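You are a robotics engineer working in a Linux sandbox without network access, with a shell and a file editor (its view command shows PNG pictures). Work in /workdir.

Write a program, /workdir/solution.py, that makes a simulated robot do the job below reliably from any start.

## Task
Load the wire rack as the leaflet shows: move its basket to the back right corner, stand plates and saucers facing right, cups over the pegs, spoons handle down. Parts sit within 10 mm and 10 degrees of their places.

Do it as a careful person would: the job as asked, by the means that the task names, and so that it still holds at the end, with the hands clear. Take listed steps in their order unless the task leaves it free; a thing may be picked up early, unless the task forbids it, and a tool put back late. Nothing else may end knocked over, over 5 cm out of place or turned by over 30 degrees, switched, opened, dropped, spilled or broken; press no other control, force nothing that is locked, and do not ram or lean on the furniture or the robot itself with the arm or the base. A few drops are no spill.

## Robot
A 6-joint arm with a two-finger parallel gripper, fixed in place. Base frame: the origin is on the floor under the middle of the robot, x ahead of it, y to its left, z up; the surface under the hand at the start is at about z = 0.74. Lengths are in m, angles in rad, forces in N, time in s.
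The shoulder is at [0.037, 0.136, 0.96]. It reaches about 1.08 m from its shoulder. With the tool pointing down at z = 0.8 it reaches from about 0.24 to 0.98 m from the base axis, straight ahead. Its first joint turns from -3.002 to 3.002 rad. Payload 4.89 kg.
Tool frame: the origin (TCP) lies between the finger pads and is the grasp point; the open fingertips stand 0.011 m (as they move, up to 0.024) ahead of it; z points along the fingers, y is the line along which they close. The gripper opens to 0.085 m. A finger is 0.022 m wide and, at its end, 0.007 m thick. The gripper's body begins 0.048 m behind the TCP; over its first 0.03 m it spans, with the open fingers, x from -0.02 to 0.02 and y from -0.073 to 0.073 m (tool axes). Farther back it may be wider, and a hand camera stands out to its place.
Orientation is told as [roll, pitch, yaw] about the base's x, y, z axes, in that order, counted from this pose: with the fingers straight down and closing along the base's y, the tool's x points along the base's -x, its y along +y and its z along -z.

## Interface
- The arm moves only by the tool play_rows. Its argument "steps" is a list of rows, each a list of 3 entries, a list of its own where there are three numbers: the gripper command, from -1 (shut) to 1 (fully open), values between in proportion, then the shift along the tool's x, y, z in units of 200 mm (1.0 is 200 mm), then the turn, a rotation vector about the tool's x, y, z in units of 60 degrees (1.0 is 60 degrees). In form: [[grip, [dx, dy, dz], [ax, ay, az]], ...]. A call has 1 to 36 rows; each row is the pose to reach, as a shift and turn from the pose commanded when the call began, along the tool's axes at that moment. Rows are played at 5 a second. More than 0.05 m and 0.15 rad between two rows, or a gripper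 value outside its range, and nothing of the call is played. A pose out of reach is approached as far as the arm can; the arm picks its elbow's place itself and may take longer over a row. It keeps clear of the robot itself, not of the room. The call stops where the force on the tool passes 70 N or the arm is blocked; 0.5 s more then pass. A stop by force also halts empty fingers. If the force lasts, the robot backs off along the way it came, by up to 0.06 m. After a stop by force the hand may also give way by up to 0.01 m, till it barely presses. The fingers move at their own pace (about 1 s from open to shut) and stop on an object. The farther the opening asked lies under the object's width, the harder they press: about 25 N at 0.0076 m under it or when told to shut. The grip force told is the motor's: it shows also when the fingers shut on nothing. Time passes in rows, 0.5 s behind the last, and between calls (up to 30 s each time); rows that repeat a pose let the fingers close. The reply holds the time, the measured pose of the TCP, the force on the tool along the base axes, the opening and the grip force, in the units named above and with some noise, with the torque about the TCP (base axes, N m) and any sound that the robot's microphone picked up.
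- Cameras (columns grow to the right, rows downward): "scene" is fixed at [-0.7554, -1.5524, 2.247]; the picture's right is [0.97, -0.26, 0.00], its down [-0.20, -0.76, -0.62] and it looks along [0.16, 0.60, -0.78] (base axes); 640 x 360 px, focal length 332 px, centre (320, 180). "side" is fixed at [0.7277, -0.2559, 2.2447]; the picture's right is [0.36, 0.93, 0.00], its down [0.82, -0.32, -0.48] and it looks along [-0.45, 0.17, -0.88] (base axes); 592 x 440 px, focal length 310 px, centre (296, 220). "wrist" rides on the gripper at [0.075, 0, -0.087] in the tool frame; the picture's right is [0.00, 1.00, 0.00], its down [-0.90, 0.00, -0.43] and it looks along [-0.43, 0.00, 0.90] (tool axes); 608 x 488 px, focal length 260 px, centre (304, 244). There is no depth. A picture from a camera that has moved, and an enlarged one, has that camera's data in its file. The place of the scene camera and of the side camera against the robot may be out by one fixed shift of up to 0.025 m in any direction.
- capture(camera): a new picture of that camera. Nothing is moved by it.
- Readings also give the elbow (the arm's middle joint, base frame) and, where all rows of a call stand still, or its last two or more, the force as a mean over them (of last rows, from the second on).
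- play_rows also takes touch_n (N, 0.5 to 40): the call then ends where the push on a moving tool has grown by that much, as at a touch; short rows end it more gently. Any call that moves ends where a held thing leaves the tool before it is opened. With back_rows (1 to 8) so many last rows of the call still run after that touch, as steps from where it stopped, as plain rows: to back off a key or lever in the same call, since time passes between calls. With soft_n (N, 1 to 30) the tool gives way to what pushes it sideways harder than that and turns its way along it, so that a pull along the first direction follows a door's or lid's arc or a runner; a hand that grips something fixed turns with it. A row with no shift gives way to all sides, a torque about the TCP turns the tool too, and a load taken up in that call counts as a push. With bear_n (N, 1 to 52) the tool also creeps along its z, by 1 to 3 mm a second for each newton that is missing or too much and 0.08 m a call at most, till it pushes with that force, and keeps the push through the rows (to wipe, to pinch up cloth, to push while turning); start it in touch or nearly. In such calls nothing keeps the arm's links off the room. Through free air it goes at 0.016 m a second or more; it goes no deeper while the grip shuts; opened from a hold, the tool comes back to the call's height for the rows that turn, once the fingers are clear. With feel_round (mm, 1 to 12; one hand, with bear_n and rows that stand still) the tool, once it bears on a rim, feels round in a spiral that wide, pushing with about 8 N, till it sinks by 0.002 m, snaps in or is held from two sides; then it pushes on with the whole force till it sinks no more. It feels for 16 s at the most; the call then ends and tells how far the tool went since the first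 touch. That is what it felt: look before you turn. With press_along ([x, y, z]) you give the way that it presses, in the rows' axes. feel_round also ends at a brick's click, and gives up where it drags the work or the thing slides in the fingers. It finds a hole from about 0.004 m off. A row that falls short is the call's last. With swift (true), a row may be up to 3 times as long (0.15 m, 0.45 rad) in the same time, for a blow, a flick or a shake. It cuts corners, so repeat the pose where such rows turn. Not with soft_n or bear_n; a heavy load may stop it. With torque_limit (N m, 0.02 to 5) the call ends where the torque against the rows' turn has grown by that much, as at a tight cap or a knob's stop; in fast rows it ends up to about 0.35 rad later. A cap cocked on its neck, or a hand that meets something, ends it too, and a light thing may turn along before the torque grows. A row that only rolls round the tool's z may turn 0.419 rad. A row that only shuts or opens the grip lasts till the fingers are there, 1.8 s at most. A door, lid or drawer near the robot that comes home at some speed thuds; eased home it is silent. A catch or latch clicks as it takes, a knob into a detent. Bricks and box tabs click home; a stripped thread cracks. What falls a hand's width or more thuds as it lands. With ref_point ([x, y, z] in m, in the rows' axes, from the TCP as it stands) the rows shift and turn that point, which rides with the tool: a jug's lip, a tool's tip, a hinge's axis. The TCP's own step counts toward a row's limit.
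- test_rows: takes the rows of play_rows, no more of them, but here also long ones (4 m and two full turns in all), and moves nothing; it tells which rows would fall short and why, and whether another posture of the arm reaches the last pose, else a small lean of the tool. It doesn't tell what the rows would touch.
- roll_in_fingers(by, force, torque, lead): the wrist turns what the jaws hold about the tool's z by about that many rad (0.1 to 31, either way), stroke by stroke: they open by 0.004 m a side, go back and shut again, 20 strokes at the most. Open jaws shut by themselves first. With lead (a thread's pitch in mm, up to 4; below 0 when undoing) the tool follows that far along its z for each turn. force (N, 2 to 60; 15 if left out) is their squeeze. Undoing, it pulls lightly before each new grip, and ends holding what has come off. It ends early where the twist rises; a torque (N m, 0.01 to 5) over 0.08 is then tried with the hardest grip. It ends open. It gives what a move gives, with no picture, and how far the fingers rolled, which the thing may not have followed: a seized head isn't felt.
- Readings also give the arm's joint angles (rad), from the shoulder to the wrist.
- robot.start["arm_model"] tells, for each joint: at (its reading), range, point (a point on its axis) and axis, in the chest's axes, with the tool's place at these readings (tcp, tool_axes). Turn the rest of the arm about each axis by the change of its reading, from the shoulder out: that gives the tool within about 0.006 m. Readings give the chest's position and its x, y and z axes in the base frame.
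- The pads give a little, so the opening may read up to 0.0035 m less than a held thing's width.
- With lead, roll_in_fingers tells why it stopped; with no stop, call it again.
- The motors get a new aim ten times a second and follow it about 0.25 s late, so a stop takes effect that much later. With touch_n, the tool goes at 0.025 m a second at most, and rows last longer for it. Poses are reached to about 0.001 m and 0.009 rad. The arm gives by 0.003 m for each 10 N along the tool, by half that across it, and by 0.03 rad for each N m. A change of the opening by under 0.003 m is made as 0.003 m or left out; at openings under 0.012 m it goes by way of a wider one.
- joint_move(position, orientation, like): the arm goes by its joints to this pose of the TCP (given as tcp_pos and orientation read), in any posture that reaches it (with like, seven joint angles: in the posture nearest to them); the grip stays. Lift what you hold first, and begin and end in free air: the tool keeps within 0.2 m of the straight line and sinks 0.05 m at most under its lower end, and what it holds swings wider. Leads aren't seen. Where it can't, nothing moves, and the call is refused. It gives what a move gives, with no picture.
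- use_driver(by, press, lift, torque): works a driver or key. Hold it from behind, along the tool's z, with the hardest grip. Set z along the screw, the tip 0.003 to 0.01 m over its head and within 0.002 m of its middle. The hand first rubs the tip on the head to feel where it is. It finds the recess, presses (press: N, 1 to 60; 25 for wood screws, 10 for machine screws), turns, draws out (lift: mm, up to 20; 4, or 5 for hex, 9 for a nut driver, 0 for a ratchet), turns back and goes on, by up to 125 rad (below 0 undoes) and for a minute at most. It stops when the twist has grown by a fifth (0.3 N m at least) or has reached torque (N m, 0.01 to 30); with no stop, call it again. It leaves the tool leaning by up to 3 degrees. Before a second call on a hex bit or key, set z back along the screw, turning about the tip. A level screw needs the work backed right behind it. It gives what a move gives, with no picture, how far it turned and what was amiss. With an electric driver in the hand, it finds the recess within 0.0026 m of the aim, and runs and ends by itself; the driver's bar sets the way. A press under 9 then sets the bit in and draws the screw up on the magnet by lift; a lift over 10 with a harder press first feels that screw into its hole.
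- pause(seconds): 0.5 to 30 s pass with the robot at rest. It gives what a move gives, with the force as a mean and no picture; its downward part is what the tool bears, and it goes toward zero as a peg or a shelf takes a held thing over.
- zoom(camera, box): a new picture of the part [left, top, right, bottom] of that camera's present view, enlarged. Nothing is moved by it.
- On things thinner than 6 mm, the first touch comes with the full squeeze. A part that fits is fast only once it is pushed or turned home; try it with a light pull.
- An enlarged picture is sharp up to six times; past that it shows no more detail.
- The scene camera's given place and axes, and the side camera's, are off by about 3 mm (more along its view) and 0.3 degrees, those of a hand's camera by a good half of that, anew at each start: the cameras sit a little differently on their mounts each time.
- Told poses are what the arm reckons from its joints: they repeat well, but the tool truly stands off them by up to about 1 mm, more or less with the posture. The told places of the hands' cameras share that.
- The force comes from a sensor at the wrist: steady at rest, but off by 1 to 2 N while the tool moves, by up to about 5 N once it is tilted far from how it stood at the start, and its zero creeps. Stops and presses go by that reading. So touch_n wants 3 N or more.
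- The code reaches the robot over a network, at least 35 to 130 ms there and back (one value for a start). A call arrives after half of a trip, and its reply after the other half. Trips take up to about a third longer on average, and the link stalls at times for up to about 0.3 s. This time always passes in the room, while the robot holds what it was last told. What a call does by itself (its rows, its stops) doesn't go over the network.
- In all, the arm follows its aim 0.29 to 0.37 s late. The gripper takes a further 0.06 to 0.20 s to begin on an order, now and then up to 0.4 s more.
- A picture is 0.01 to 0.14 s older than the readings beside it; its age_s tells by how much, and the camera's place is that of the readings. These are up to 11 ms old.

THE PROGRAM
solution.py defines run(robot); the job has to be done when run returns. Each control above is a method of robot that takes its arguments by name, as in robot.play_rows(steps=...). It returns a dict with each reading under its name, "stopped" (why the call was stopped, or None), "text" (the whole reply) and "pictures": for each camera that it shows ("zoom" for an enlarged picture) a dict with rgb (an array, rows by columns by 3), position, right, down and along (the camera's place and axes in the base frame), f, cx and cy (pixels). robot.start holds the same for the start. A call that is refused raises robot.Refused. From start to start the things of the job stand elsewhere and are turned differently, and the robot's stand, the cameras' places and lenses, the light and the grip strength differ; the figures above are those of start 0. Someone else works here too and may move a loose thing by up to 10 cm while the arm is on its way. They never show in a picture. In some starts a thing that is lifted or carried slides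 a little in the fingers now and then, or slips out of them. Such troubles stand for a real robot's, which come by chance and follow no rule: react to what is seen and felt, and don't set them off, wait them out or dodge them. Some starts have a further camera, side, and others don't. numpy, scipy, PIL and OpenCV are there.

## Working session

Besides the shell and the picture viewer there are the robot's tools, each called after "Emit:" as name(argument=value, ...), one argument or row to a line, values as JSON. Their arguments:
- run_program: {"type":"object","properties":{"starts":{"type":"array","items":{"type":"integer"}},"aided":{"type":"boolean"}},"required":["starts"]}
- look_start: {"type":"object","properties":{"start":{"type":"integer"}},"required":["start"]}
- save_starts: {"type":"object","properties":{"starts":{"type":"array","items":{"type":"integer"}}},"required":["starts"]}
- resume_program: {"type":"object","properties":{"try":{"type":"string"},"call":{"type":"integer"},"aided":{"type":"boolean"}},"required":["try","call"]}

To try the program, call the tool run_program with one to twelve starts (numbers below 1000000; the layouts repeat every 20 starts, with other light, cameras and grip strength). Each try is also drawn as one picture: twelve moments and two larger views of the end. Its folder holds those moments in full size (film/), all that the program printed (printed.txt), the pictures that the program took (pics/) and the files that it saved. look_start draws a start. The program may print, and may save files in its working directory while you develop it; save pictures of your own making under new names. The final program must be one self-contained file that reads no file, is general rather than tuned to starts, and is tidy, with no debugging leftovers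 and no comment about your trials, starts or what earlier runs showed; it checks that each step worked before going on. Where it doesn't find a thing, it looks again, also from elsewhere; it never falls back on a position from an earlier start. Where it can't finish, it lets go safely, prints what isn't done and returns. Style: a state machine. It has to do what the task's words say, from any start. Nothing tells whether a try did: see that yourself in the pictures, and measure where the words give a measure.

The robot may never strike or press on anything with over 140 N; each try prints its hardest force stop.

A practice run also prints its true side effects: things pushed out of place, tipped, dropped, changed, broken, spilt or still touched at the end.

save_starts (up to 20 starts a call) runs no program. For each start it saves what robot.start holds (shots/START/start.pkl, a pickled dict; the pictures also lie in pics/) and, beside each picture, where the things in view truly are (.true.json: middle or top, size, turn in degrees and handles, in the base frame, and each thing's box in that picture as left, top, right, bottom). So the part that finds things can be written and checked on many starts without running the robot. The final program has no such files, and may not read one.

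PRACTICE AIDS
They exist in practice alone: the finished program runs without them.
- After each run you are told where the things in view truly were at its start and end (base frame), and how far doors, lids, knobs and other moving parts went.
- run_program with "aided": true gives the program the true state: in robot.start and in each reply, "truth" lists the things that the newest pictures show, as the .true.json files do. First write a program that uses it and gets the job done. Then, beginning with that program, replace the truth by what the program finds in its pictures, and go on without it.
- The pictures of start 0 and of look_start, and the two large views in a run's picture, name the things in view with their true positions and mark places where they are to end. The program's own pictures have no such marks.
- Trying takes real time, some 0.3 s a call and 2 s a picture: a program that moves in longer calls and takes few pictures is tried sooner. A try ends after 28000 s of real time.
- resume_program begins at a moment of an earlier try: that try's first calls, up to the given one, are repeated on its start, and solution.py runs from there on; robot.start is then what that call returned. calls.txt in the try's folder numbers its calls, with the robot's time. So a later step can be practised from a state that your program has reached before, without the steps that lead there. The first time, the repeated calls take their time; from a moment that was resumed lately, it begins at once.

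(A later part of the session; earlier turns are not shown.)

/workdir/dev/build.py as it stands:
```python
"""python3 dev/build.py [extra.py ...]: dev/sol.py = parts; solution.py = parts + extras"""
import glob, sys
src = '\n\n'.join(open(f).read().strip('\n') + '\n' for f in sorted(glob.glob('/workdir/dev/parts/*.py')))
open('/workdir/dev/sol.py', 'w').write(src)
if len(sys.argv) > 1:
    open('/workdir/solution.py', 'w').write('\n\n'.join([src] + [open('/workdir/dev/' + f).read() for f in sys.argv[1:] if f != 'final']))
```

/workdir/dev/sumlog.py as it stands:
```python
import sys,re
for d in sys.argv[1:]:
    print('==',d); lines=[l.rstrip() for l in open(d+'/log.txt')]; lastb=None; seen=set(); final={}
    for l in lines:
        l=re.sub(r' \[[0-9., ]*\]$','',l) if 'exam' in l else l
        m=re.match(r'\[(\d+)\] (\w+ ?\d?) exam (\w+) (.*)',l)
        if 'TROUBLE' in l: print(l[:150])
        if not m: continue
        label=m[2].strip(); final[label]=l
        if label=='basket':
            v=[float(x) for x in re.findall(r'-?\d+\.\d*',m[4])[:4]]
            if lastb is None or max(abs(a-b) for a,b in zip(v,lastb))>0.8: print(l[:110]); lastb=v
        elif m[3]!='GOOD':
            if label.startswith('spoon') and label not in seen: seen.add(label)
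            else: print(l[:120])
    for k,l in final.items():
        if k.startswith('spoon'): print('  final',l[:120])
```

Emit:
run_program(
  starts=[48,49,50,51,52,53],
  aided=true,
)

```text
start 48: the program ran to its end; ended at 1036 s after 662 calls; force stops 0; side effects: none; picture: runs/025_start48/film.png
truly, at the start (base frame, m): slotted basket middle [0.53, 0.192, 0.844], turned -90.0 degrees; tea plate middle [0.558, 0.396, 0.845], turned -90.0 degrees; tea plate middle [0.558, 0.534, 0.845], turned -90.0 degrees; tea plate middle [0.558, 0.431, 0.845], turned -90.0 degrees; small saucer middle [0.558, 0.359, 0.835], turned -90.0 degrees; small saucer middle [0.558, 0.497, 0.835], turned -90.0 degrees; demitasse cup middle [0.618, -0.13, 0.792], turned -90.0 degrees; coffee spoon middle [0.502, -0.102, 0.773], turned 0.0 degrees; demitasse cup middle [0.618, -0.23, 0.792], turned -90.0 degrees; coffee spoon middle [0.502, -0.155, 0.773], turned 0.0 degrees; demitasse cup middle [0.706, -0.13, 0.792], turned -90.0 degrees; coffee spoon middle [0.502, -0.208, 0.773], turned 0.0 degrees; demitasse cup middle [0.706, -0.23, 0.792], turned -90.0 degrees; coffee spoon middle [0.502, -0.261, 0.773], turned 0.0 degrees
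truly, at the end (base frame, m): slotted basket middle [0.688, 0.05, 0.844], turned -89.0 degrees; tea plate middle [0.53, 0.28, 0.859], turned -98.0 degrees; tea plate middle [0.53, 0.219, 0.859], turned -88.0 degrees; tea plate middle [0.53, 0.249, 0.859], turned -87.0 degrees; small saucer middle [0.53, 0.185, 0.848], turned -95.0 degrees; small saucer middle [0.53, 0.124, 0.849], turned -90.0 degrees; small saucer middle [0.53, 0.154, 0.848], turned -89.0 degrees; demitasse cup middle [0.673, 0.261, 0.812], turned -92.0 degrees; coffee spoon middle [0.691, 0.114, 0.852], turned 1.0 degrees; demitasse cup middle [0.592, 0.009, 0.812], turned 180.0 degrees; coffee spoon middle [0.693, -0.017, 0.852], turned 2.0 degrees; demitasse cup middle [0.674, 0.17, 0.812], turned -105.0 degrees; coffee spoon middle [0.692, 0.076, 0.852], turned 0.0 degrees; demitasse cup middle [0.503, 0.008, 0.812], turned -45.0 degrees; coffee spoon middle [0.693, 0.022, 0.852], turned 1.0 degrees; small wire rack middle [0.585, 0.135, 0.814], turned -90.0 degrees
cup 1: it is no longer where it was seen
The rack is loaded.

start 49: the program ran to its end; ended at 1007 s after 654 calls; force stops 0; side effects: none; picture: runs/025_start49/film.png
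truly, at the start (base frame, m): slotted basket middle [0.53, 0.242, 0.844], turned -90.0 degrees; tea plate middle [0.558, 0.446, 0.845], turned -90.0 degrees; tea plate middle [0.558, 0.584, 0.845], turned -90.0 degrees; tea plate middle [0.558, 0.481, 0.845], turned -90.0 degrees; small saucer middle [0.558, 0.409, 0.835], turned -90.0 degrees; small saucer middle [0.558, 0.547, 0.835], turned -90.0 degrees; small saucer middle [0.558, 0.512, 0.835], turned -90.0 degrees; demitasse cup middle [0.618, -0.08, 0.792], turned -90.0 degrees; coffee spoon middle [0.502, -0.052, 0.773], turned 0.0 degrees; demitasse cup middle [0.618, -0.18, 0.792], turned -90.0 degrees; coffee spoon middle [0.502, -0.105, 0.773], turned 0.0 degrees; demitasse cup middle [0.706, -0.08, 0.792], turned -90.0 degrees; coffee spoon middle [0.502, -0.158, 0.773], turned 0.0 degrees; demitasse cup middle [0.706, -0.18, 0.792], turned -90.0 degrees; coffee spoon middle [0.502, -0.211, 0.773], turned 0.0 degrees; small wire rack middle [0.585, 0.185, 0.814], turned -90.0 degrees
truly, at the end (base frame, m): slotted basket middle [0.689, 0.101, 0.844], turned -90.0 degrees; tea plate middle [0.53, 0.331, 0.86], turned -91.0 degrees; tea plate middle [0.53, 0.269, 0.86], turned -87.0 degrees; tea plate middle [0.53, 0.299, 0.859], turned -88.0 degrees; small saucer middle [0.53, 0.236, 0.849], turned -93.0 degrees; small saucer middle [0.53, 0.173, 0.849], turned -87.0 degrees; small saucer middle [0.53, 0.204, 0.849], turned -90.0 degrees; demitasse cup middle [0.672, 0.31, 0.812], turned 0.0 degrees; coffee spoon middle [0.694, 0.169, 0.852], turned 1.0 degrees; demitasse cup middle [0.592, 0.058, 0.812], turned -30.0 degrees; coffee spoon middle [0.694, 0.036, 0.852], turned -1.0 degrees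; demitasse cup middle [0.673, 0.221, 0.812], turned -135.0 degrees; coffee spoon middle [0.694, 0.131, 0.852], turned 0.0 degrees; demitasse cup middle [0.502, 0.058, 0.812], turned -45.0 degrees; coffee spoon middle [0.694, 0.074, 0.852], turned 1.0 degrees; small wire rack middle [0.585, 0.185, 0.814], turned -90.0 degrees
The rack is loaded.

start 50: the program ran to its end; ended at 1073 s after 653 calls; force stops 0; side effects: none; picture: runs/025_start50/film.png
truly, at the start (base frame, m): slotted basket middle [0.53, 0.242, 0.844], turned -90.0 degrees; tea plate middle [0.558, 0.446, 0.845], turned -90.0 degrees; tea plate middle [0.558, 0.584, 0.845], turned -90.0 degrees; tea plate middle [0.558, 0.481, 0.845], turned -90.0 degrees; small saucer middle [0.558, 0.409, 0.835], turned -90.0 degrees; small saucer middle [0.558, 0.547, 0.835], turned -90.0 degrees; small saucer middle [0.558, 0.512, 0.835], turned -90.0 degrees; demitasse cup middle [0.618, -0.08, 0.792], turned -90.0 degrees; coffee spoon middle [0.502, -0.052, 0.773], turned 0.0 degrees; demitasse cup middle [0.618, -0.18, 0.792], turned -90.0 degrees; coffee spoon middle [0.502, -0.105, 0.773], turned 0.0 degrees; demitasse cup middle [0.706, -0.08, 0.792], turned -90.0 degrees; coffee spoon middle [0.502, -0.158, 0.773], turned 0.0 degrees; demitasse cup middle [0.706, -0.18, 0.792], turned -90.0 degrees; coffee spoon middle [0.502, -0.211, 0.773], turned 0.0 degrees
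truly, at the end (base frame, m): slotted basket middle [0.69, 0.1, 0.844], turned -90.0 degrees; tea plate middle [0.53, 0.33, 0.859], turned -84.0 degrees; tea plate middle [0.53, 0.268, 0.859], turned -87.0 degrees; tea plate middle [0.53, 0.3, 0.86], turned -81.0 degrees; small saucer middle [0.53, 0.235, 0.849], turned -94.0 degrees; small saucer middle [0.53, 0.173, 0.848], turned -88.0 degrees; small saucer middle [0.53, 0.205, 0.849], turned -87.0 degrees; demitasse cup middle [0.673, 0.311, 0.812], turned 135.0 degrees; coffee spoon middle [0.694, 0.162, 0.852], turned 1.0 degrees; demitasse cup middle [0.593, 0.058, 0.812], turned -30.0 degrees; coffee spoon middle [0.695, 0.032, 0.852], turned 30.0 degrees; demitasse cup middle [0.674, 0.221, 0.812], turned 90.0 degrees; coffee spoon middle [0.694, 0.127, 0.852], turned 0.0 degrees; demitasse cup middle [0.503, 0.058, 0.812], turned -45.0 degrees; coffee spoon middle [0.694, 0.071, 0.852], turned 2.0 degrees; small wire rack middle [0.585, 0.185, 0.814], turned -90.0 degrees
The rack is loaded.

start 51: the program ran to its end; ended at 1011 s after 652 calls; force stops 0; side effects: none; picture: runs/025_start51/film.png
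truly, at the start (base frame, m): slotted basket middle [0.58, 0.292, 0.844], turned -90.0 degrees; tea plate middle [0.608, 0.496, 0.845], turned -90.0 degrees; tea plate middle [0.608, 0.634, 0.845], turned -90.0 degrees; tea plate middle [0.608, 0.531, 0.845], turned -90.0 degrees; small saucer middle [0.608, 0.459, 0.835], turned -90.0 degrees; small saucer middle [0.608, 0.597, 0.835], turned -90.0 degrees; small saucer middle [0.608, 0.562, 0.835], turned -90.0 degrees; demitasse cup middle [0.668, -0.03, 0.792], turned -90.0 degrees; coffee spoon middle [0.552, -0.002, 0.773], turned 0.0 degrees; demitasse cup middle [0.668, -0.13, 0.792], turned -90.0 degrees; coffee spoon middle [0.551, -0.055, 0.773], turned 0.0 degrees; demitasse cup middle [0.756, -0.03, 0.792], turned -90.0 degrees; coffee spoon middle [0.551, -0.108, 0.773], turned 0.0 degrees; demitasse cup middle [0.756, -0.13, 0.792], turned -90.0 degrees; coffee spoon middle [0.551, -0.161, 0.773], turned 0.0 degrees; small wire rack middle [0.635, 0.235, 0.814], turned -90.0 degrees
truly, at the end (base frame, m): slotted basket middle [0.739, 0.149, 0.844], turned -90.0 degrees; tea plate middle [0.58, 0.381, 0.86], turned -87.0 degrees; tea plate middle [0.58, 0.319, 0.859], turned -89.0 degrees; tea plate middle [0.58, 0.35, 0.859], turned -85.0 degrees; small saucer middle [0.58, 0.285, 0.849], turned -96.0 degrees; small saucer middle [0.58, 0.223, 0.849], turned -92.0 degrees; small saucer middle [0.58, 0.254, 0.848], turned -95.0 degrees; demitasse cup middle [0.724, 0.362, 0.812], turned 180.0 degrees; coffee spoon middle [0.743, 0.217, 0.852], turned 1.0 degrees; demitasse cup middle [0.643, 0.109, 0.812], turned -180.0 degrees; coffee spoon middle [0.744, 0.084, 0.852], turned 1.0 degrees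; demitasse cup middle [0.724, 0.27, 0.812], turned 45.0 degrees; coffee spoon middle [0.744, 0.179, 0.852], turned 0.0 degrees; demitasse cup middle [0.553, 0.108, 0.812], turned -45.0 degrees; coffee spoon middle [0.744, 0.121, 0.852], turned 0.0 degrees; small wire rack middle [0.635, 0.235, 0.814], turned -90.0 degrees
The rack is loaded.

start 52: the program ran to its end; ended at 1004 s after 659 calls; force stops 0; side effects: none; picture: runs/025_start52/film.png
truly, at the start (base frame, m): slotted basket middle [0.53, 0.192, 0.844], turned -90.0 degrees; tea plate middle [0.558, 0.396, 0.845], turned -90.0 degrees; tea plate middle [0.558, 0.534, 0.845], turned -90.0 degrees; tea plate middle [0.558, 0.431, 0.845], turned -90.0 degrees; small saucer middle [0.558, 0.359, 0.835], turned -90.0 degrees; small saucer middle [0.558, 0.497, 0.835], turned -90.0 degrees; demitasse cup middle [0.618, -0.13, 0.792], turned -90.0 degrees; coffee spoon middle [0.502, -0.102, 0.773], turned 0.0 degrees; demitasse cup middle [0.618, -0.23, 0.792], turned -90.0 degrees; coffee spoon middle [0.502, -0.155, 0.773], turned 0.0 degrees; demitasse cup middle [0.706, -0.13, 0.792], turned -90.0 degrees; coffee spoon middle [0.502, -0.208, 0.773], turned 0.0 degrees; demitasse cup middle [0.706, -0.23, 0.792], turned -90.0 degrees; coffee spoon middle [0.502, -0.261, 0.773], turned 0.0 degrees; small wire rack middle [0.585, 0.135, 0.814], turned -90.0 degrees; rack kit board middle [0.588, 0.135, 0.796], turned -90.0 degrees
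truly, at the end (base frame, m): slotted basket middle [0.69, 0.05, 0.844], turned -90.0 degrees; tea plate middle [0.53, 0.28, 0.859], turned -93.0 degrees; tea plate middle [0.53, 0.218, 0.859], turned -84.0 degrees; tea plate middle [0.53, 0.249, 0.859], turned -87.0 degrees; small saucer middle [0.53, 0.185, 0.848], turned -93.0 degrees; small saucer middle [0.53, 0.124, 0.849], turned -89.0 degrees; small saucer middle [0.53, 0.154, 0.849], turned -93.0 degrees; demitasse cup middle [0.673, 0.26, 0.812], turned -40.0 degrees; coffee spoon middle [0.694, 0.116, 0.852], turned 1.0 degrees; demitasse cup middle [0.594, 0.008, 0.812], turned -30.0 degrees; coffee spoon middle [0.695, -0.016, 0.852], turned 1.0 degrees; demitasse cup middle [0.674, 0.172, 0.812], turned 75.0 degrees; coffee spoon middle [0.694, 0.079, 0.852], turned -1.0 degrees; demitasse cup middle [0.504, 0.008, 0.812], turned -43.0 degrees; coffee spoon middle [0.695, 0.022, 0.852], turned 0.0 degrees; small wire rack middle [0.585, 0.135, 0.814], turned -90.0 degrees
The rack is loaded.

start 53: the program ran to its end; ended at 1061 s after 658 calls; force stops 0; side effects: none; picture: runs/025_start53/film.png
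truly, at the start (base frame, m): slotted basket middle [0.58, 0.142, 0.844], turned -90.0 degrees; tea plate middle [0.608, 0.346, 0.845], turned -90.0 degrees; tea plate middle [0.608, 0.484, 0.845], turned -90.0 degrees; tea plate middle [0.608, 0.381, 0.845], turned -90.0 degrees; small saucer middle [0.608, 0.309, 0.835], turned -90.0 degrees; small saucer middle [0.608, 0.447, 0.835], turned -90.0 degrees; small saucer middle [0.608, 0.412, 0.835], turned -90.0 degrees; demitasse cup middle [0.668, -0.18, 0.792], turned -90.0 degrees; coffee spoon middle [0.552, -0.152, 0.773], turned 0.0 degrees; demitasse cup middle [0.668, -0.28, 0.792], turned -90.0 degrees; coffee spoon middle [0.552, -0.205, 0.773], turned 0.0 degrees; demitasse cup middle [0.756, -0.18, 0.792], turned -90.0 degrees; coffee spoon middle [0.552, -0.258, 0.773], turned 0.0 degrees; demitasse cup middle [0.756, -0.28, 0.792], turned -90.0 degrees; coffee spoon middle [0.552, -0.311, 0.773], turned 0.0 degrees; small wire rack middle [0.635, 0.085, 0.814], turned -90.0 degrees
truly, at the end (base frame, m): slotted basket middle [0.739, -0.001, 0.844], turned -90.0 degrees; tea plate middle [0.58, 0.231, 0.859], turned -87.0 degrees; tea plate middle [0.58, 0.169, 0.86], turned -82.0 degrees; tea plate middle [0.58, 0.2, 0.859], turned -85.0 degrees; small saucer middle [0.58, 0.135, 0.848], turned -95.0 degrees; small saucer middle [0.58, 0.073, 0.849], turned -85.0 degrees; small saucer middle [0.58, 0.105, 0.849], turned -93.0 degrees; demitasse cup middle [0.723, 0.211, 0.812], turned 1.0 degrees; coffee spoon middle [0.743, 0.066, 0.852], turned 1.0 degrees; demitasse cup middle [0.643, -0.041, 0.812], turned 180.0 degrees; coffee spoon middle [0.744, -0.067, 0.852], turned 2.0 degrees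; demitasse cup middle [0.723, 0.121, 0.812], turned -90.0 degrees; coffee spoon middle [0.743, 0.027, 0.852], turned -1.0 degrees; demitasse cup middle [0.552, -0.041, 0.812], turned -45.0 degrees; coffee spoon middle [0.743, -0.031, 0.852], turned 0.0 degrees; small wire rack middle [0.635, 0.085, 0.814], turned -90.0 degrees
The rack is loaded.
```

```bash
cd /workdir; cat dev/trace.py; tail -60 runs/025_start50/log.txt 2>/dev/null || ls runs/025_start50
```

```text
OUT = open('log.txt', 'w')
def note(*a): OUT.write(' '.join(str(x) for x in a) + '\n'); OUT.flush()
def _truth(B, name, p):
    c = [t for t in (B.arm.robot.truth or []) if name in t['name'] and 'cutlery' not in t['name']]
    if not c: return '-'
    t = min(c, key=lambda t: np.linalg.norm(np.array(t['centre']) * 1000 - p))
    return f"T{(B.rack.inv @ (np.array(t['centre']) * 1000)).round().astype(int)} y{t['yaw'] - round(B.yaw):.0f} t{t['tilt']}"
def _centre(part, pose): return pose @ {'basket': (0, 0, -19), 'cup': (0, 0, 30), 'spoon': (0, 0, -2.4)}.get(part.name, (0, 0, 0))
def _desc(B, part, pose):
    l = B.rack.inv @ pose; c = _centre(part, pose)
    ang = {'basket': f'y{heading(l.x):.1f} t{angle_between(l.z, EZ):.1f}', 'cup': f't{angle_between(l.z, EZ):.1f}',
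           'spoon': f'lean{np.degrees(l.x[:2]).round()} f{heading(l.z):.0f}' if l.x[2] > .5 else f'y{heading(l.x):.0f}'}.get(part.name, f'l{np.degrees(np.arcsin(np.clip(l.z[2], -1, 1))):.1f} y{heading(l.z):.0f}')
    return f'{(B.rack.inv @ c).round(1)} {ang} | {_truth(B, part.name, c)}'
_fit = fit; AGREE = []
def fit(*a, **k):
    r = _fit(*a, **k); AGREE.append(round(float(r[1]), 2)); return r
def _wrap(cls, name, after):
    f = getattr(cls, name)
    def g(self, *a, **k):
        r = f(self, *a, **k); after(self, r, *a); return r
    setattr(cls, name, g)
def _agree():
    s = str(AGREE[-6:]); AGREE.clear(); return s
_wrap(Loader, 'survey', lambda s, r: note('survey', s.bench.rack.p, round(s.bench.yaw, 2), s.arm.mount, _agree()))
_wrap(Loader, 'find', lambda s, r: s.target is not s.place.thing and note(f'[{s.arm.robot.n}] {s.place.label} find', 1 + len(s.bench.loose[s.place.skill.part]), _desc(s.bench, s.place.skill.part, s.target), _agree()))
_wrap(Skill, 'close', lambda s, r, pose, way: note(f'  [{s.arm.robot.n}] took', round(s.arm.gap, 1), f'yaw{lean_and_yaw(s.arm.tool)[1] - s.bench.yaw:.0f}', _desc(s.bench, s.part, pose), _agree()))
_wrap(Skill, 'in_hand', lambda s, r: note('  hand', _desc(s.bench, s.part, r), _agree()))
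_wrap(Bench, 'follow_rack', lambda s, r: note('  rack', s.rack.p, round(s.yaw, 2), AGREE[-1:]))
_wrap(Loader, 'examine', lambda s, r, p: note(f'[{s.arm.robot.n}] {p.label} exam', 'GOOD' if p.good else 'bad', _desc(s.bench, p.skill.part, p.thing or p.skill.goal(p)) if p.thing else 'NONE ' + _truth(s.bench, p.skill.part.name, p.skill.goal(p).p), _agree()))
_print = print
def print(*a):
    _print(*a); B = BENCH
    note(f'[{B.arm.robot.n}] TROUBLE' if ':' in a[0] else '', *a, B.rack and (B.rack.inv @ B.arm.tool.p), round(B.arm.gap, 1), _agree())
_move = Arm.move
def _mv(self, *a, **k):
    B = BENCH
    if B.rack: WAY.extend((LOADER.place and LOADER.place.label, (B.rack.inv @ w).p, (B.rack.inv @ w).R) for w in a)
    r = _move(self, *a, **k)
    if VERBOSE and LOADER.place and 'spoon' in LOADER.place.label and (B.rack.inv @ self.tool.p)[2] < 215 and (B.rack.inv @ self.tool.p)[0] > 50:
        import inspect
        note(f'      [{self.robot.n}]', inspect.stack()[1].function, (B.rack.inv @ self.tool.p), round(self.gap, 1), self.force, 'B', _truth(B, 'basket', self.tool.p), 'S', _truth(B, 'spoon', self.tool.p))
    if r: note('    touch', (a[-1].p - self.tool.p).round(1), self.force)
    return r
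Arm.move = _mv
_feel = Arm.feel
def _fl(self, goal, step, free):
    r = _feel(self, goal, step, free)
    if r: note('    felt', self.force - free)
    return r
Arm.feel = _fl
_vo = Arm.view_of
def _vo2(self, picture):
    v = _vo(self, picture); B = globals().get('BENCH')
    if B and B.rack: LOG[-1]['rack'] = (B.rack.p, B.rack.R); LOG[-1]['place'] = LOADER.place and LOADER.place.label
    return v
Arm.view_of = _vo2
WAY = []; VERBOSE = True
def run(robot):
    global BENCH, LOADER
    L = LOADER = Loader(_Spy(robot)); BENCH = L.bench
    try: L.run()
    finally: save_log(); _pickle.dump(WAY, open('way.pkl', 'wb'))
      [513] feel [109.1 -59.8 159.8] 6.8 [-0.2 -0.8  0.1] B T[102 -86  82] y-90 t0 S T[106 -59  98] y-1 t93
      [514] feel [108.7 -59.4 152.5] 6.8 [ 0.4 -0.3  0.1] B T[102 -86  82] y-90 t0 S T[105 -58  90] y-1 t93
    touch [ 0.1  0.2 -8.5] [ 0.4 -0.3  0.1]
      [516] feel [108.7 -59.4 152.5] 6.8 [ 0.3 -0.3  0.5] B T[102 -86  82] y-90 t0 S T[105 -58  90] y-1 t93
    touch [ 0.1  0.2 -8.5] [ 0.3 -0.3  0.5]
    felt [ 0.3 -0.4  0.9]
      [518] seat [108.8 -59.4 152.5] 6.8 [ 0.2 -0.4 -0. ] B T[102 -86  82] y-90 t0 S T[105 -58  90] y-1 t93
      [519] release [108.8 -59.4 152.5] 31.9 [ 0.2 -0.4 -0.1] B T[102 -86  82] y-90 t0 S T[106 -58  90] y-1 t94
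      [520] stand [108.5 -58.9 187.4] 31.9 [ 0.  -0.5 -0.6] B T[102 -86  82] y-90 t0 S T[106 -58  90] y-1 t94
      [521] travel [109.  -59.3 212. ] 31.9 [ 0.  -0.2 -0.4] B T[102 -86  82] y-90 t0 S T[106 -58  90] y-1 t94
[527] spoon 2 exam GOOD [106.2 -58.3  90.3] lean[4. 0.] f-1 | T[106 -58  90] y-1 t94 [0.87, 0.69, 0.88, 0.86, 0.73, 0.86]
      [528] travel [139.3 -85.4 213.7] 31.9 [-0.1 -0.5 -0.1] B T[102 -86  82] y-90 t0 S T[106 -58  90] y-1 t94
  rack [587.8 184.4 761.9] 0.17 [0.45]
[530] basket exam GOOD [102.  -85.4  82. ] y0.3 t0.0 | T[102 -86  82] y-90 t0 [0.45, 0.84, 0.83]
[535] spoon 3 find 1 [ -87.  -395.1   11.7] y-0 | T[ -87 -395   11] y0 t0 [1.0]
  [543] took 6.8 yaw-0 [ -87.7 -395.    11.7] y-0 | T[ -87 -395   11] y0 t1 [0.93]
      [547] insert [  86.2 -130.2  201.5] 6.5 [ 1.1  2.5 -0.7] B T[102 -86  82] y-90 t0 S T[ 106 -125  183] y-92 t91
      [548] feel [  85.4 -125.8  171.8] 6.5 [ 0.6  2.5 -1.1] B T[102 -86  82] y-90 t0 S T[ 105 -121  153] y-92 t91
      [549] feel [  85.5 -119.8  130.7] 6.5 [ 1.1  3.  -1.7] B T[102 -86  82] y-90 t0 S T[ 105 -115  112] y-92 t91
      [550] release [  85.5 -119.8  130.7] 12.7 [ 1.   2.7 -1.4] B T[102 -86  82] y-90 t0 S T[ 109 -114   88] y44 t79
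      [551] insert [  71.9 -123.1  130.3] 12.7 [ 1.6  2.5 -0.9] B T[102 -86  82] y-90 t0 S T[ 109 -114   88] y44 t79
[558] spoon 3 exam bad [ 109.6 -114.1   87.9] lean[11. 10.] f-178 | T[ 109 -114   88] y44 t79 [0.88, 0.68, 0.69, 0.62, 0.64, 0.79]
      [559] travel [139.  -84.5 214.2] 12.7 [ 0.1 -0.3 -0.3] B T[102 -86  82] y-90 t0 S T[106 -58  90] y-1 t94
  rack [588.  184.2 761.9] 0.19 [0.41]
[561] basket exam GOOD [101.9 -85.5  82.1] y0.2 t0.0 | T[102 -86  82] y-90 t0 [0.41, 0.77, 0.77]
      [562] travel [113.3 -99.4 185. ] 44.1 [-0.6 -0.9  0.4] B T[102 -86  82] y-90 t0 S T[ 109 -114   88] y44 t79
      [563] reach [113.2 -99.5 185.1] 44.1 [-0.7 -0.9  0.6] B T[102 -86  82] y-90 t0 S T[ 109 -114   88] y44 t79
      [565] feel [ 108.9 -104.5  150.4] 44.1 [-0.2 -0.9  0.5] B T[102 -86  82] y-90 t0 S T[ 109 -114   88] y44 t79
      [566] close [ 108.9 -104.5  150.4] 6.8 [ 0.1 -0.8  0.6] B T[102 -86  82] y-90 t0 S T[ 103 -114   89] y61 t84
  [566] took 6.8 yaw-91 [ 103.4 -113.9   89. ] lean[ 6. 10.] f178 | T[ 103 -114   89] y61 t84 []
      [567] lift [ 111.6 -100.2  180.7] 6.8 [ 0.2 -0.8 -0.6] B T[102 -85  82] y-90 t0 S T[ 106 -110  119] y61 t84
      [568] stand [ 104.4 -115.6  182.1] 6.8 [ 0.3 -0.1 -0.3] B T[102 -85  82] y-90 t0 S T[ 104 -114  120] y43 t90
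      [569] stand [  99.9 -112.2  181.7] 7.2 [ 0.4 -0.5 -0.4] B T[102 -85  82] y-90 t0 S T[ 101 -115  120] y173 t90
      [571] feel [ 108.9 -111.7  159.4] 7.2 [ 0.  -0.6 -0.2] B T[102 -85  82] y-90 t0 S T[ 105 -114   97] y-4 t94
      [572] feel [ 109.3 -111.9  152.5] 7.2 [ 0.  -0.6  0.9] B T[102 -85  82] y-90 t0 S T[ 106 -114   90] y-3 t94
    touch [ 0.1  0.2 -9.4] [ 0.  -0.6  0.9]
      [574] feel [ 109.3 -111.9  152.5] 7.2 [ 0.2 -0.6  1.3] B T[102 -85  82] y-90 t0 S T[ 106 -114   90] y-3 t94
    touch [ 0.1  0.2 -9.4] [ 0.2 -0.6  1.3]
    felt [-0.5 -0.2  1.2]
      [576] seat [ 109.3 -111.9  152.5] 7.2 [ 0.1 -0.6  0.8] B T[102 -85  82] y-90 t0 S T[ 106 -114   90] y-3 t94
      [577] release [ 109.3 -111.9  152.5] 31.9 [-0.1 -0.8  0.6] B T[102 -85  82] y-90 t0 S T[ 106 -114   90] y2 t94
      [578] stand [ 109.5 -111.4  187.5] 31.9 [ 0.5 -0.4 -0.3] B T[102 -85  82] y-90 t0 S T[ 106 -114   90] y2 t94
      [579] travel [ 109.5 -111.5  212.3] 31.9 [-0.6 -0.7 -0.4] B T[102 -85  82] y-90 t0 S T[ 106 -114   90] y2 t94
[585] spoon 3 exam GOOD [ 106.  -113.7   90.1] lean[5. 0.] f1 | T[ 106 -114   90] y2 t94 [0.84, 0.86, 0.84, 0.79, 0.66, 0.84]
  rack [588.1 184.2 761.9] 0.05 [0.39]
[588] basket exam GOOD [102.1 -84.8  82.1] y0.4 t0.0 | T[102 -84  82] y-90 t0 [0.39, 0.77, 0.77]
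[592] plate 1 exam GOOD [-57.6 146.1  96.4] l14.3 y-90 | T[-58 146  97] y-84 t75 [0.47, 0.49, 0.34]
[597] plate 2 exam GOOD [-57.7 116.   97.1] l12.0 y-90 | T[-58 116  98] y-81 t77 [0.56, 0.48, 0.45]
[602] plate 3 exam GOOD [-57.7  82.2  96.1] l17.1 y-90 | T[-58  84  97] y-87 t75 [0.59, 0.61, 0.48]
[607] saucer 1 exam GOOD [-57.5  48.4  85.9] l16.1 y-91 | T[-58  51  87] y-94 t77 [0.48, 0.5, 0.38]
[612] saucer 2 exam GOOD [-57.7  18.1  87.2] l13.9 y-90 | T[-58  21  87] y-87 t77 [0.44, 0.45, 0.42]
[617] saucer 3 exam GOOD [-57.6 -12.3  86. ] l15.1 y-90 | T[-58 -11  86] y-88 t75 [0.89, 0.87, 0.6]
[622] cup 1 exam GOOD [ 86.2 126.8  49. ] t0.5 | T[ 85 127  50] y135 t0 [0.95]
[626] cup 2 exam GOOD [86.1 36.8 49.8] t0.7 | T[86 37 50] y90 t0 [0.89]
[630] cup 3 exam GOOD [   5.3 -126.4   49.1] t0.9 | T[   5 -126   50] y-30 t0 [0.91]
[634] cup 4 exam GOOD [ -84.8 -126.4   50.1] t0.5 | T[ -85 -126   50] y-45 t0 [0.92]
[640] spoon 1 exam GOOD [105.6 -22.9  90.3] lean[5. 0.] f0 | T[106 -22  90] y1 t95 [0.9, 0.89, 0.92, 0.93, 0.76, 0.9]
[646] spoon 4 exam GOOD [ 106.9 -152.5   90.3] lean[4. 2.] f-0 | T[ 107 -152   90] y30 t94 [0.85, 0.85, 0.86, 0.63, 0.72, 0.87]
[652] spoon 2 exam GOOD [106.5 -57.5  90.1] lean[4. 0.] f-1 | T[106 -57  90] y0 t94 [0.88, 0.67, 0.92, 0.83, 0.69, 0.88]
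 The rack is loaded. [ 71.3  36.9 328. ] 31.9 []
```

View /workdir/runs/025_start50/film.png

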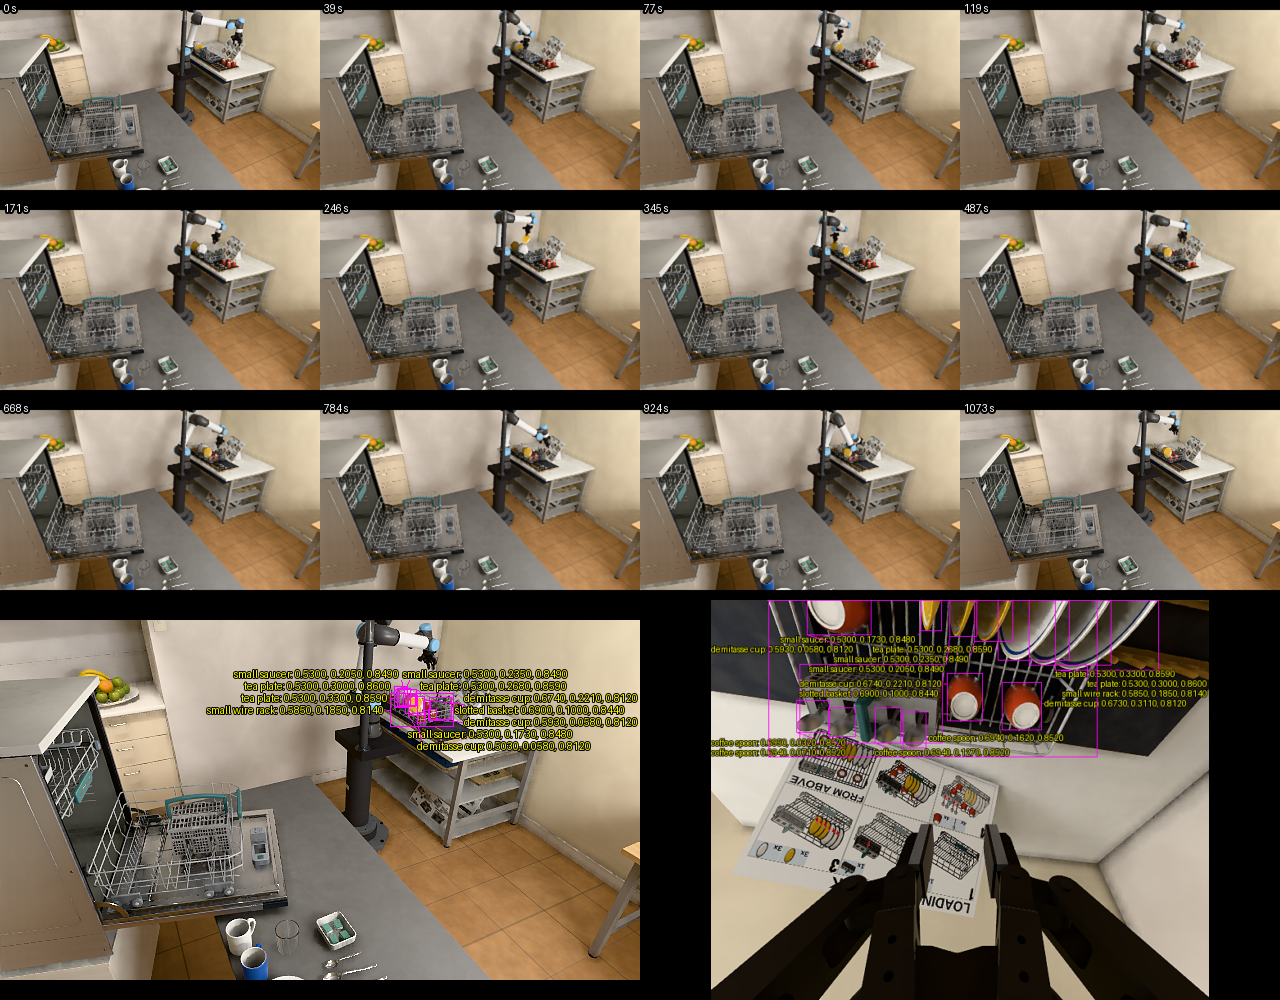

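```bash
cd /workdir; python3 dev/sumlog.py runs/025_start* | tail -40; cp -r dev/parts dev/parts_v4; python3 dev/build.py final; wc -l solution.py; tail -5 solution.py; python3 -m pyflakes solution.py 2>&1 | head
```

```text
== runs/025_start48
[39] basket exam GOOD [100.9 -85.6  82. ] y0.2 t0.0 | T[101 -86  83] y-90 t0
[237] TROUBLE cup 1: it is no longer where it was seen [  30.3 -266.1   92.4] 70.3 [0.04]
[539] basket exam GOOD [ 99.9 -85.1  82. ] y0.9 t0.0 | T[100 -84  83] y-89 t0
  final [649] spoon 1 exam GOOD [103.6 -20.8  89.9] lean[6. 1.] f1 | T[103 -21  91] y1 t96
  final [655] spoon 4 exam GOOD [ 105.7 -152.1   89.9] lean[4. 0.] f3 | T[ 105 -152   91] y2 t95
  final [661] spoon 2 exam GOOD [104.8 -59.5  89.7] lean[4. 0.] f-1 | T[104 -59  91] y0 t94
  final [594] spoon 3 exam GOOD [ 105.  -112.8   89.7] lean[5. 0.] f2 | T[ 105 -112   91] y1 t95
== runs/025_start49
[39] basket exam GOOD [101.4 -84.7  82.1] y0.1 t0.0 | T[101 -86  83] y-90 t0
[589] basket exam GOOD [101.6 -83.4  82.1] y0.0 t0.0 | T[101 -85  83] y-90 t0
  final [641] spoon 1 exam GOOD [105.7 -15.5  90. ] lean[ 5. -0.] f1 | T[106 -17  91] y1 t95
  final [647] spoon 4 exam GOOD [ 105.4 -148.8   90.6] lean[ 5. -0.] f-1 | T[ 106 -150   91] y-1 t95
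  final [653] spoon 2 exam GOOD [105.9 -53.7  90.2] lean[ 4. -0.] f0 | T[106 -55  91] y0 t94
  final [586] spoon 3 exam GOOD [ 106.4 -110.8   89.9] lean[ 4. -0.] f2 | T[ 106 -112   91] y1 t94
== runs/025_start50
[39] basket exam GOOD [101.5 -84.5  82.1] y0.1 t0.0 | T[101 -84  82] y-90 t0
[530] basket exam GOOD [102.  -85.4  82. ] y0.3 t0.0 | T[102 -86  82] y-90 t0
  final [640] spoon 1 exam GOOD [105.6 -22.9  90.3] lean[5. 0.] f0 | T[106 -22  90] y1 t95
  final [646] spoon 4 exam GOOD [ 106.9 -152.5   90.3] lean[4. 2.] f-0 | T[ 107 -152   90] y30 t94
  final [652] spoon 2 exam GOOD [106.5 -57.5  90.1] lean[4. 0.] f-1 | T[106 -57  90] y0 t94
  final [585] spoon 3 exam GOOD [ 106.  -113.7   90.1] lean[5. 0.] f1 | T[ 106 -114   90] y2 t94
== runs/025_start51
[39] basket exam GOOD [100.8 -84.9  82. ] y0.0 t0.0 | T[101 -84  83] y-90 t0
  final [639] spoon 1 exam GOOD [105.1 -16.9  90.1] lean[ 5. -0.] f1 | T[105 -17  91] y1 t94
  final [645] spoon 4 exam GOOD [ 105.6 -150.3   90.2] lean[5. 0.] f0 | T[ 106 -150   91] y1 t96
  final [651] spoon 2 exam GOOD [105.9 -55.3  89.9] lean[ 3. -0.] f-1 | T[106 -55  91] y0 t94
  final [584] spoon 3 exam GOOD [ 106.1 -113.6   89.8] lean[ 4. -0.] f0 | T[ 106 -113   91] y0 t94
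== runs/025_start52
[39] basket exam GOOD [101.7 -84.   82. ] y0.0 t0.0 | T[102 -84  83] y-90 t0
  final [646] spoon 1 exam GOOD [106.8 -18.3  90.1] lean[ 4. -0.] f0 | T[106 -19  91] y1 t94
  final [652] spoon 4 exam GOOD [ 106.8 -150.1   90.5] lean[ 5. -0.] f1 | T[ 107 -151   91] y1 t94
  final [658] spoon 2 exam GOOD [106.6 -56.1  90.3] lean[ 4. -0.] f-1 | T[106 -56  91] y-1 t94
  final [591] spoon 3 exam GOOD [ 107.  -113.3   90.2] lean[4. 0.] f1 | T[ 107 -112   91] y0 t94
== runs/025_start53
[39] basket exam GOOD [100.3 -85.4  82. ] y0.3 t0.0 | T[100 -86  82] y-90 t0
  final [645] spoon 1 exam GOOD [105.1 -19.1  89.8] lean[4. 0.] f0 | T[105 -19  90] y1 t95
  final [651] spoon 4 exam GOOD [ 105.5 -151.4   89.7] lean[5. 0.] f2 | T[ 106 -152   90] y2 t95
  final [657] spoon 2 exam GOOD [105.  -58.3  90.1] lean[4. 0.] f-0 | T[105 -58  90] y-1 t95
  final [590] spoon 3 exam GOOD [ 105.5 -116.    89.9] lean[ 4. -0.] f0 | T[ 105 -116   90] y0 t94
1440 solution.py
        print('Not done: ' + ', '.join(undone) if undone else 'The rack is loaded.')


def run(robot):
    Loader(robot).run()
python3.13: No module named pyflakes
```

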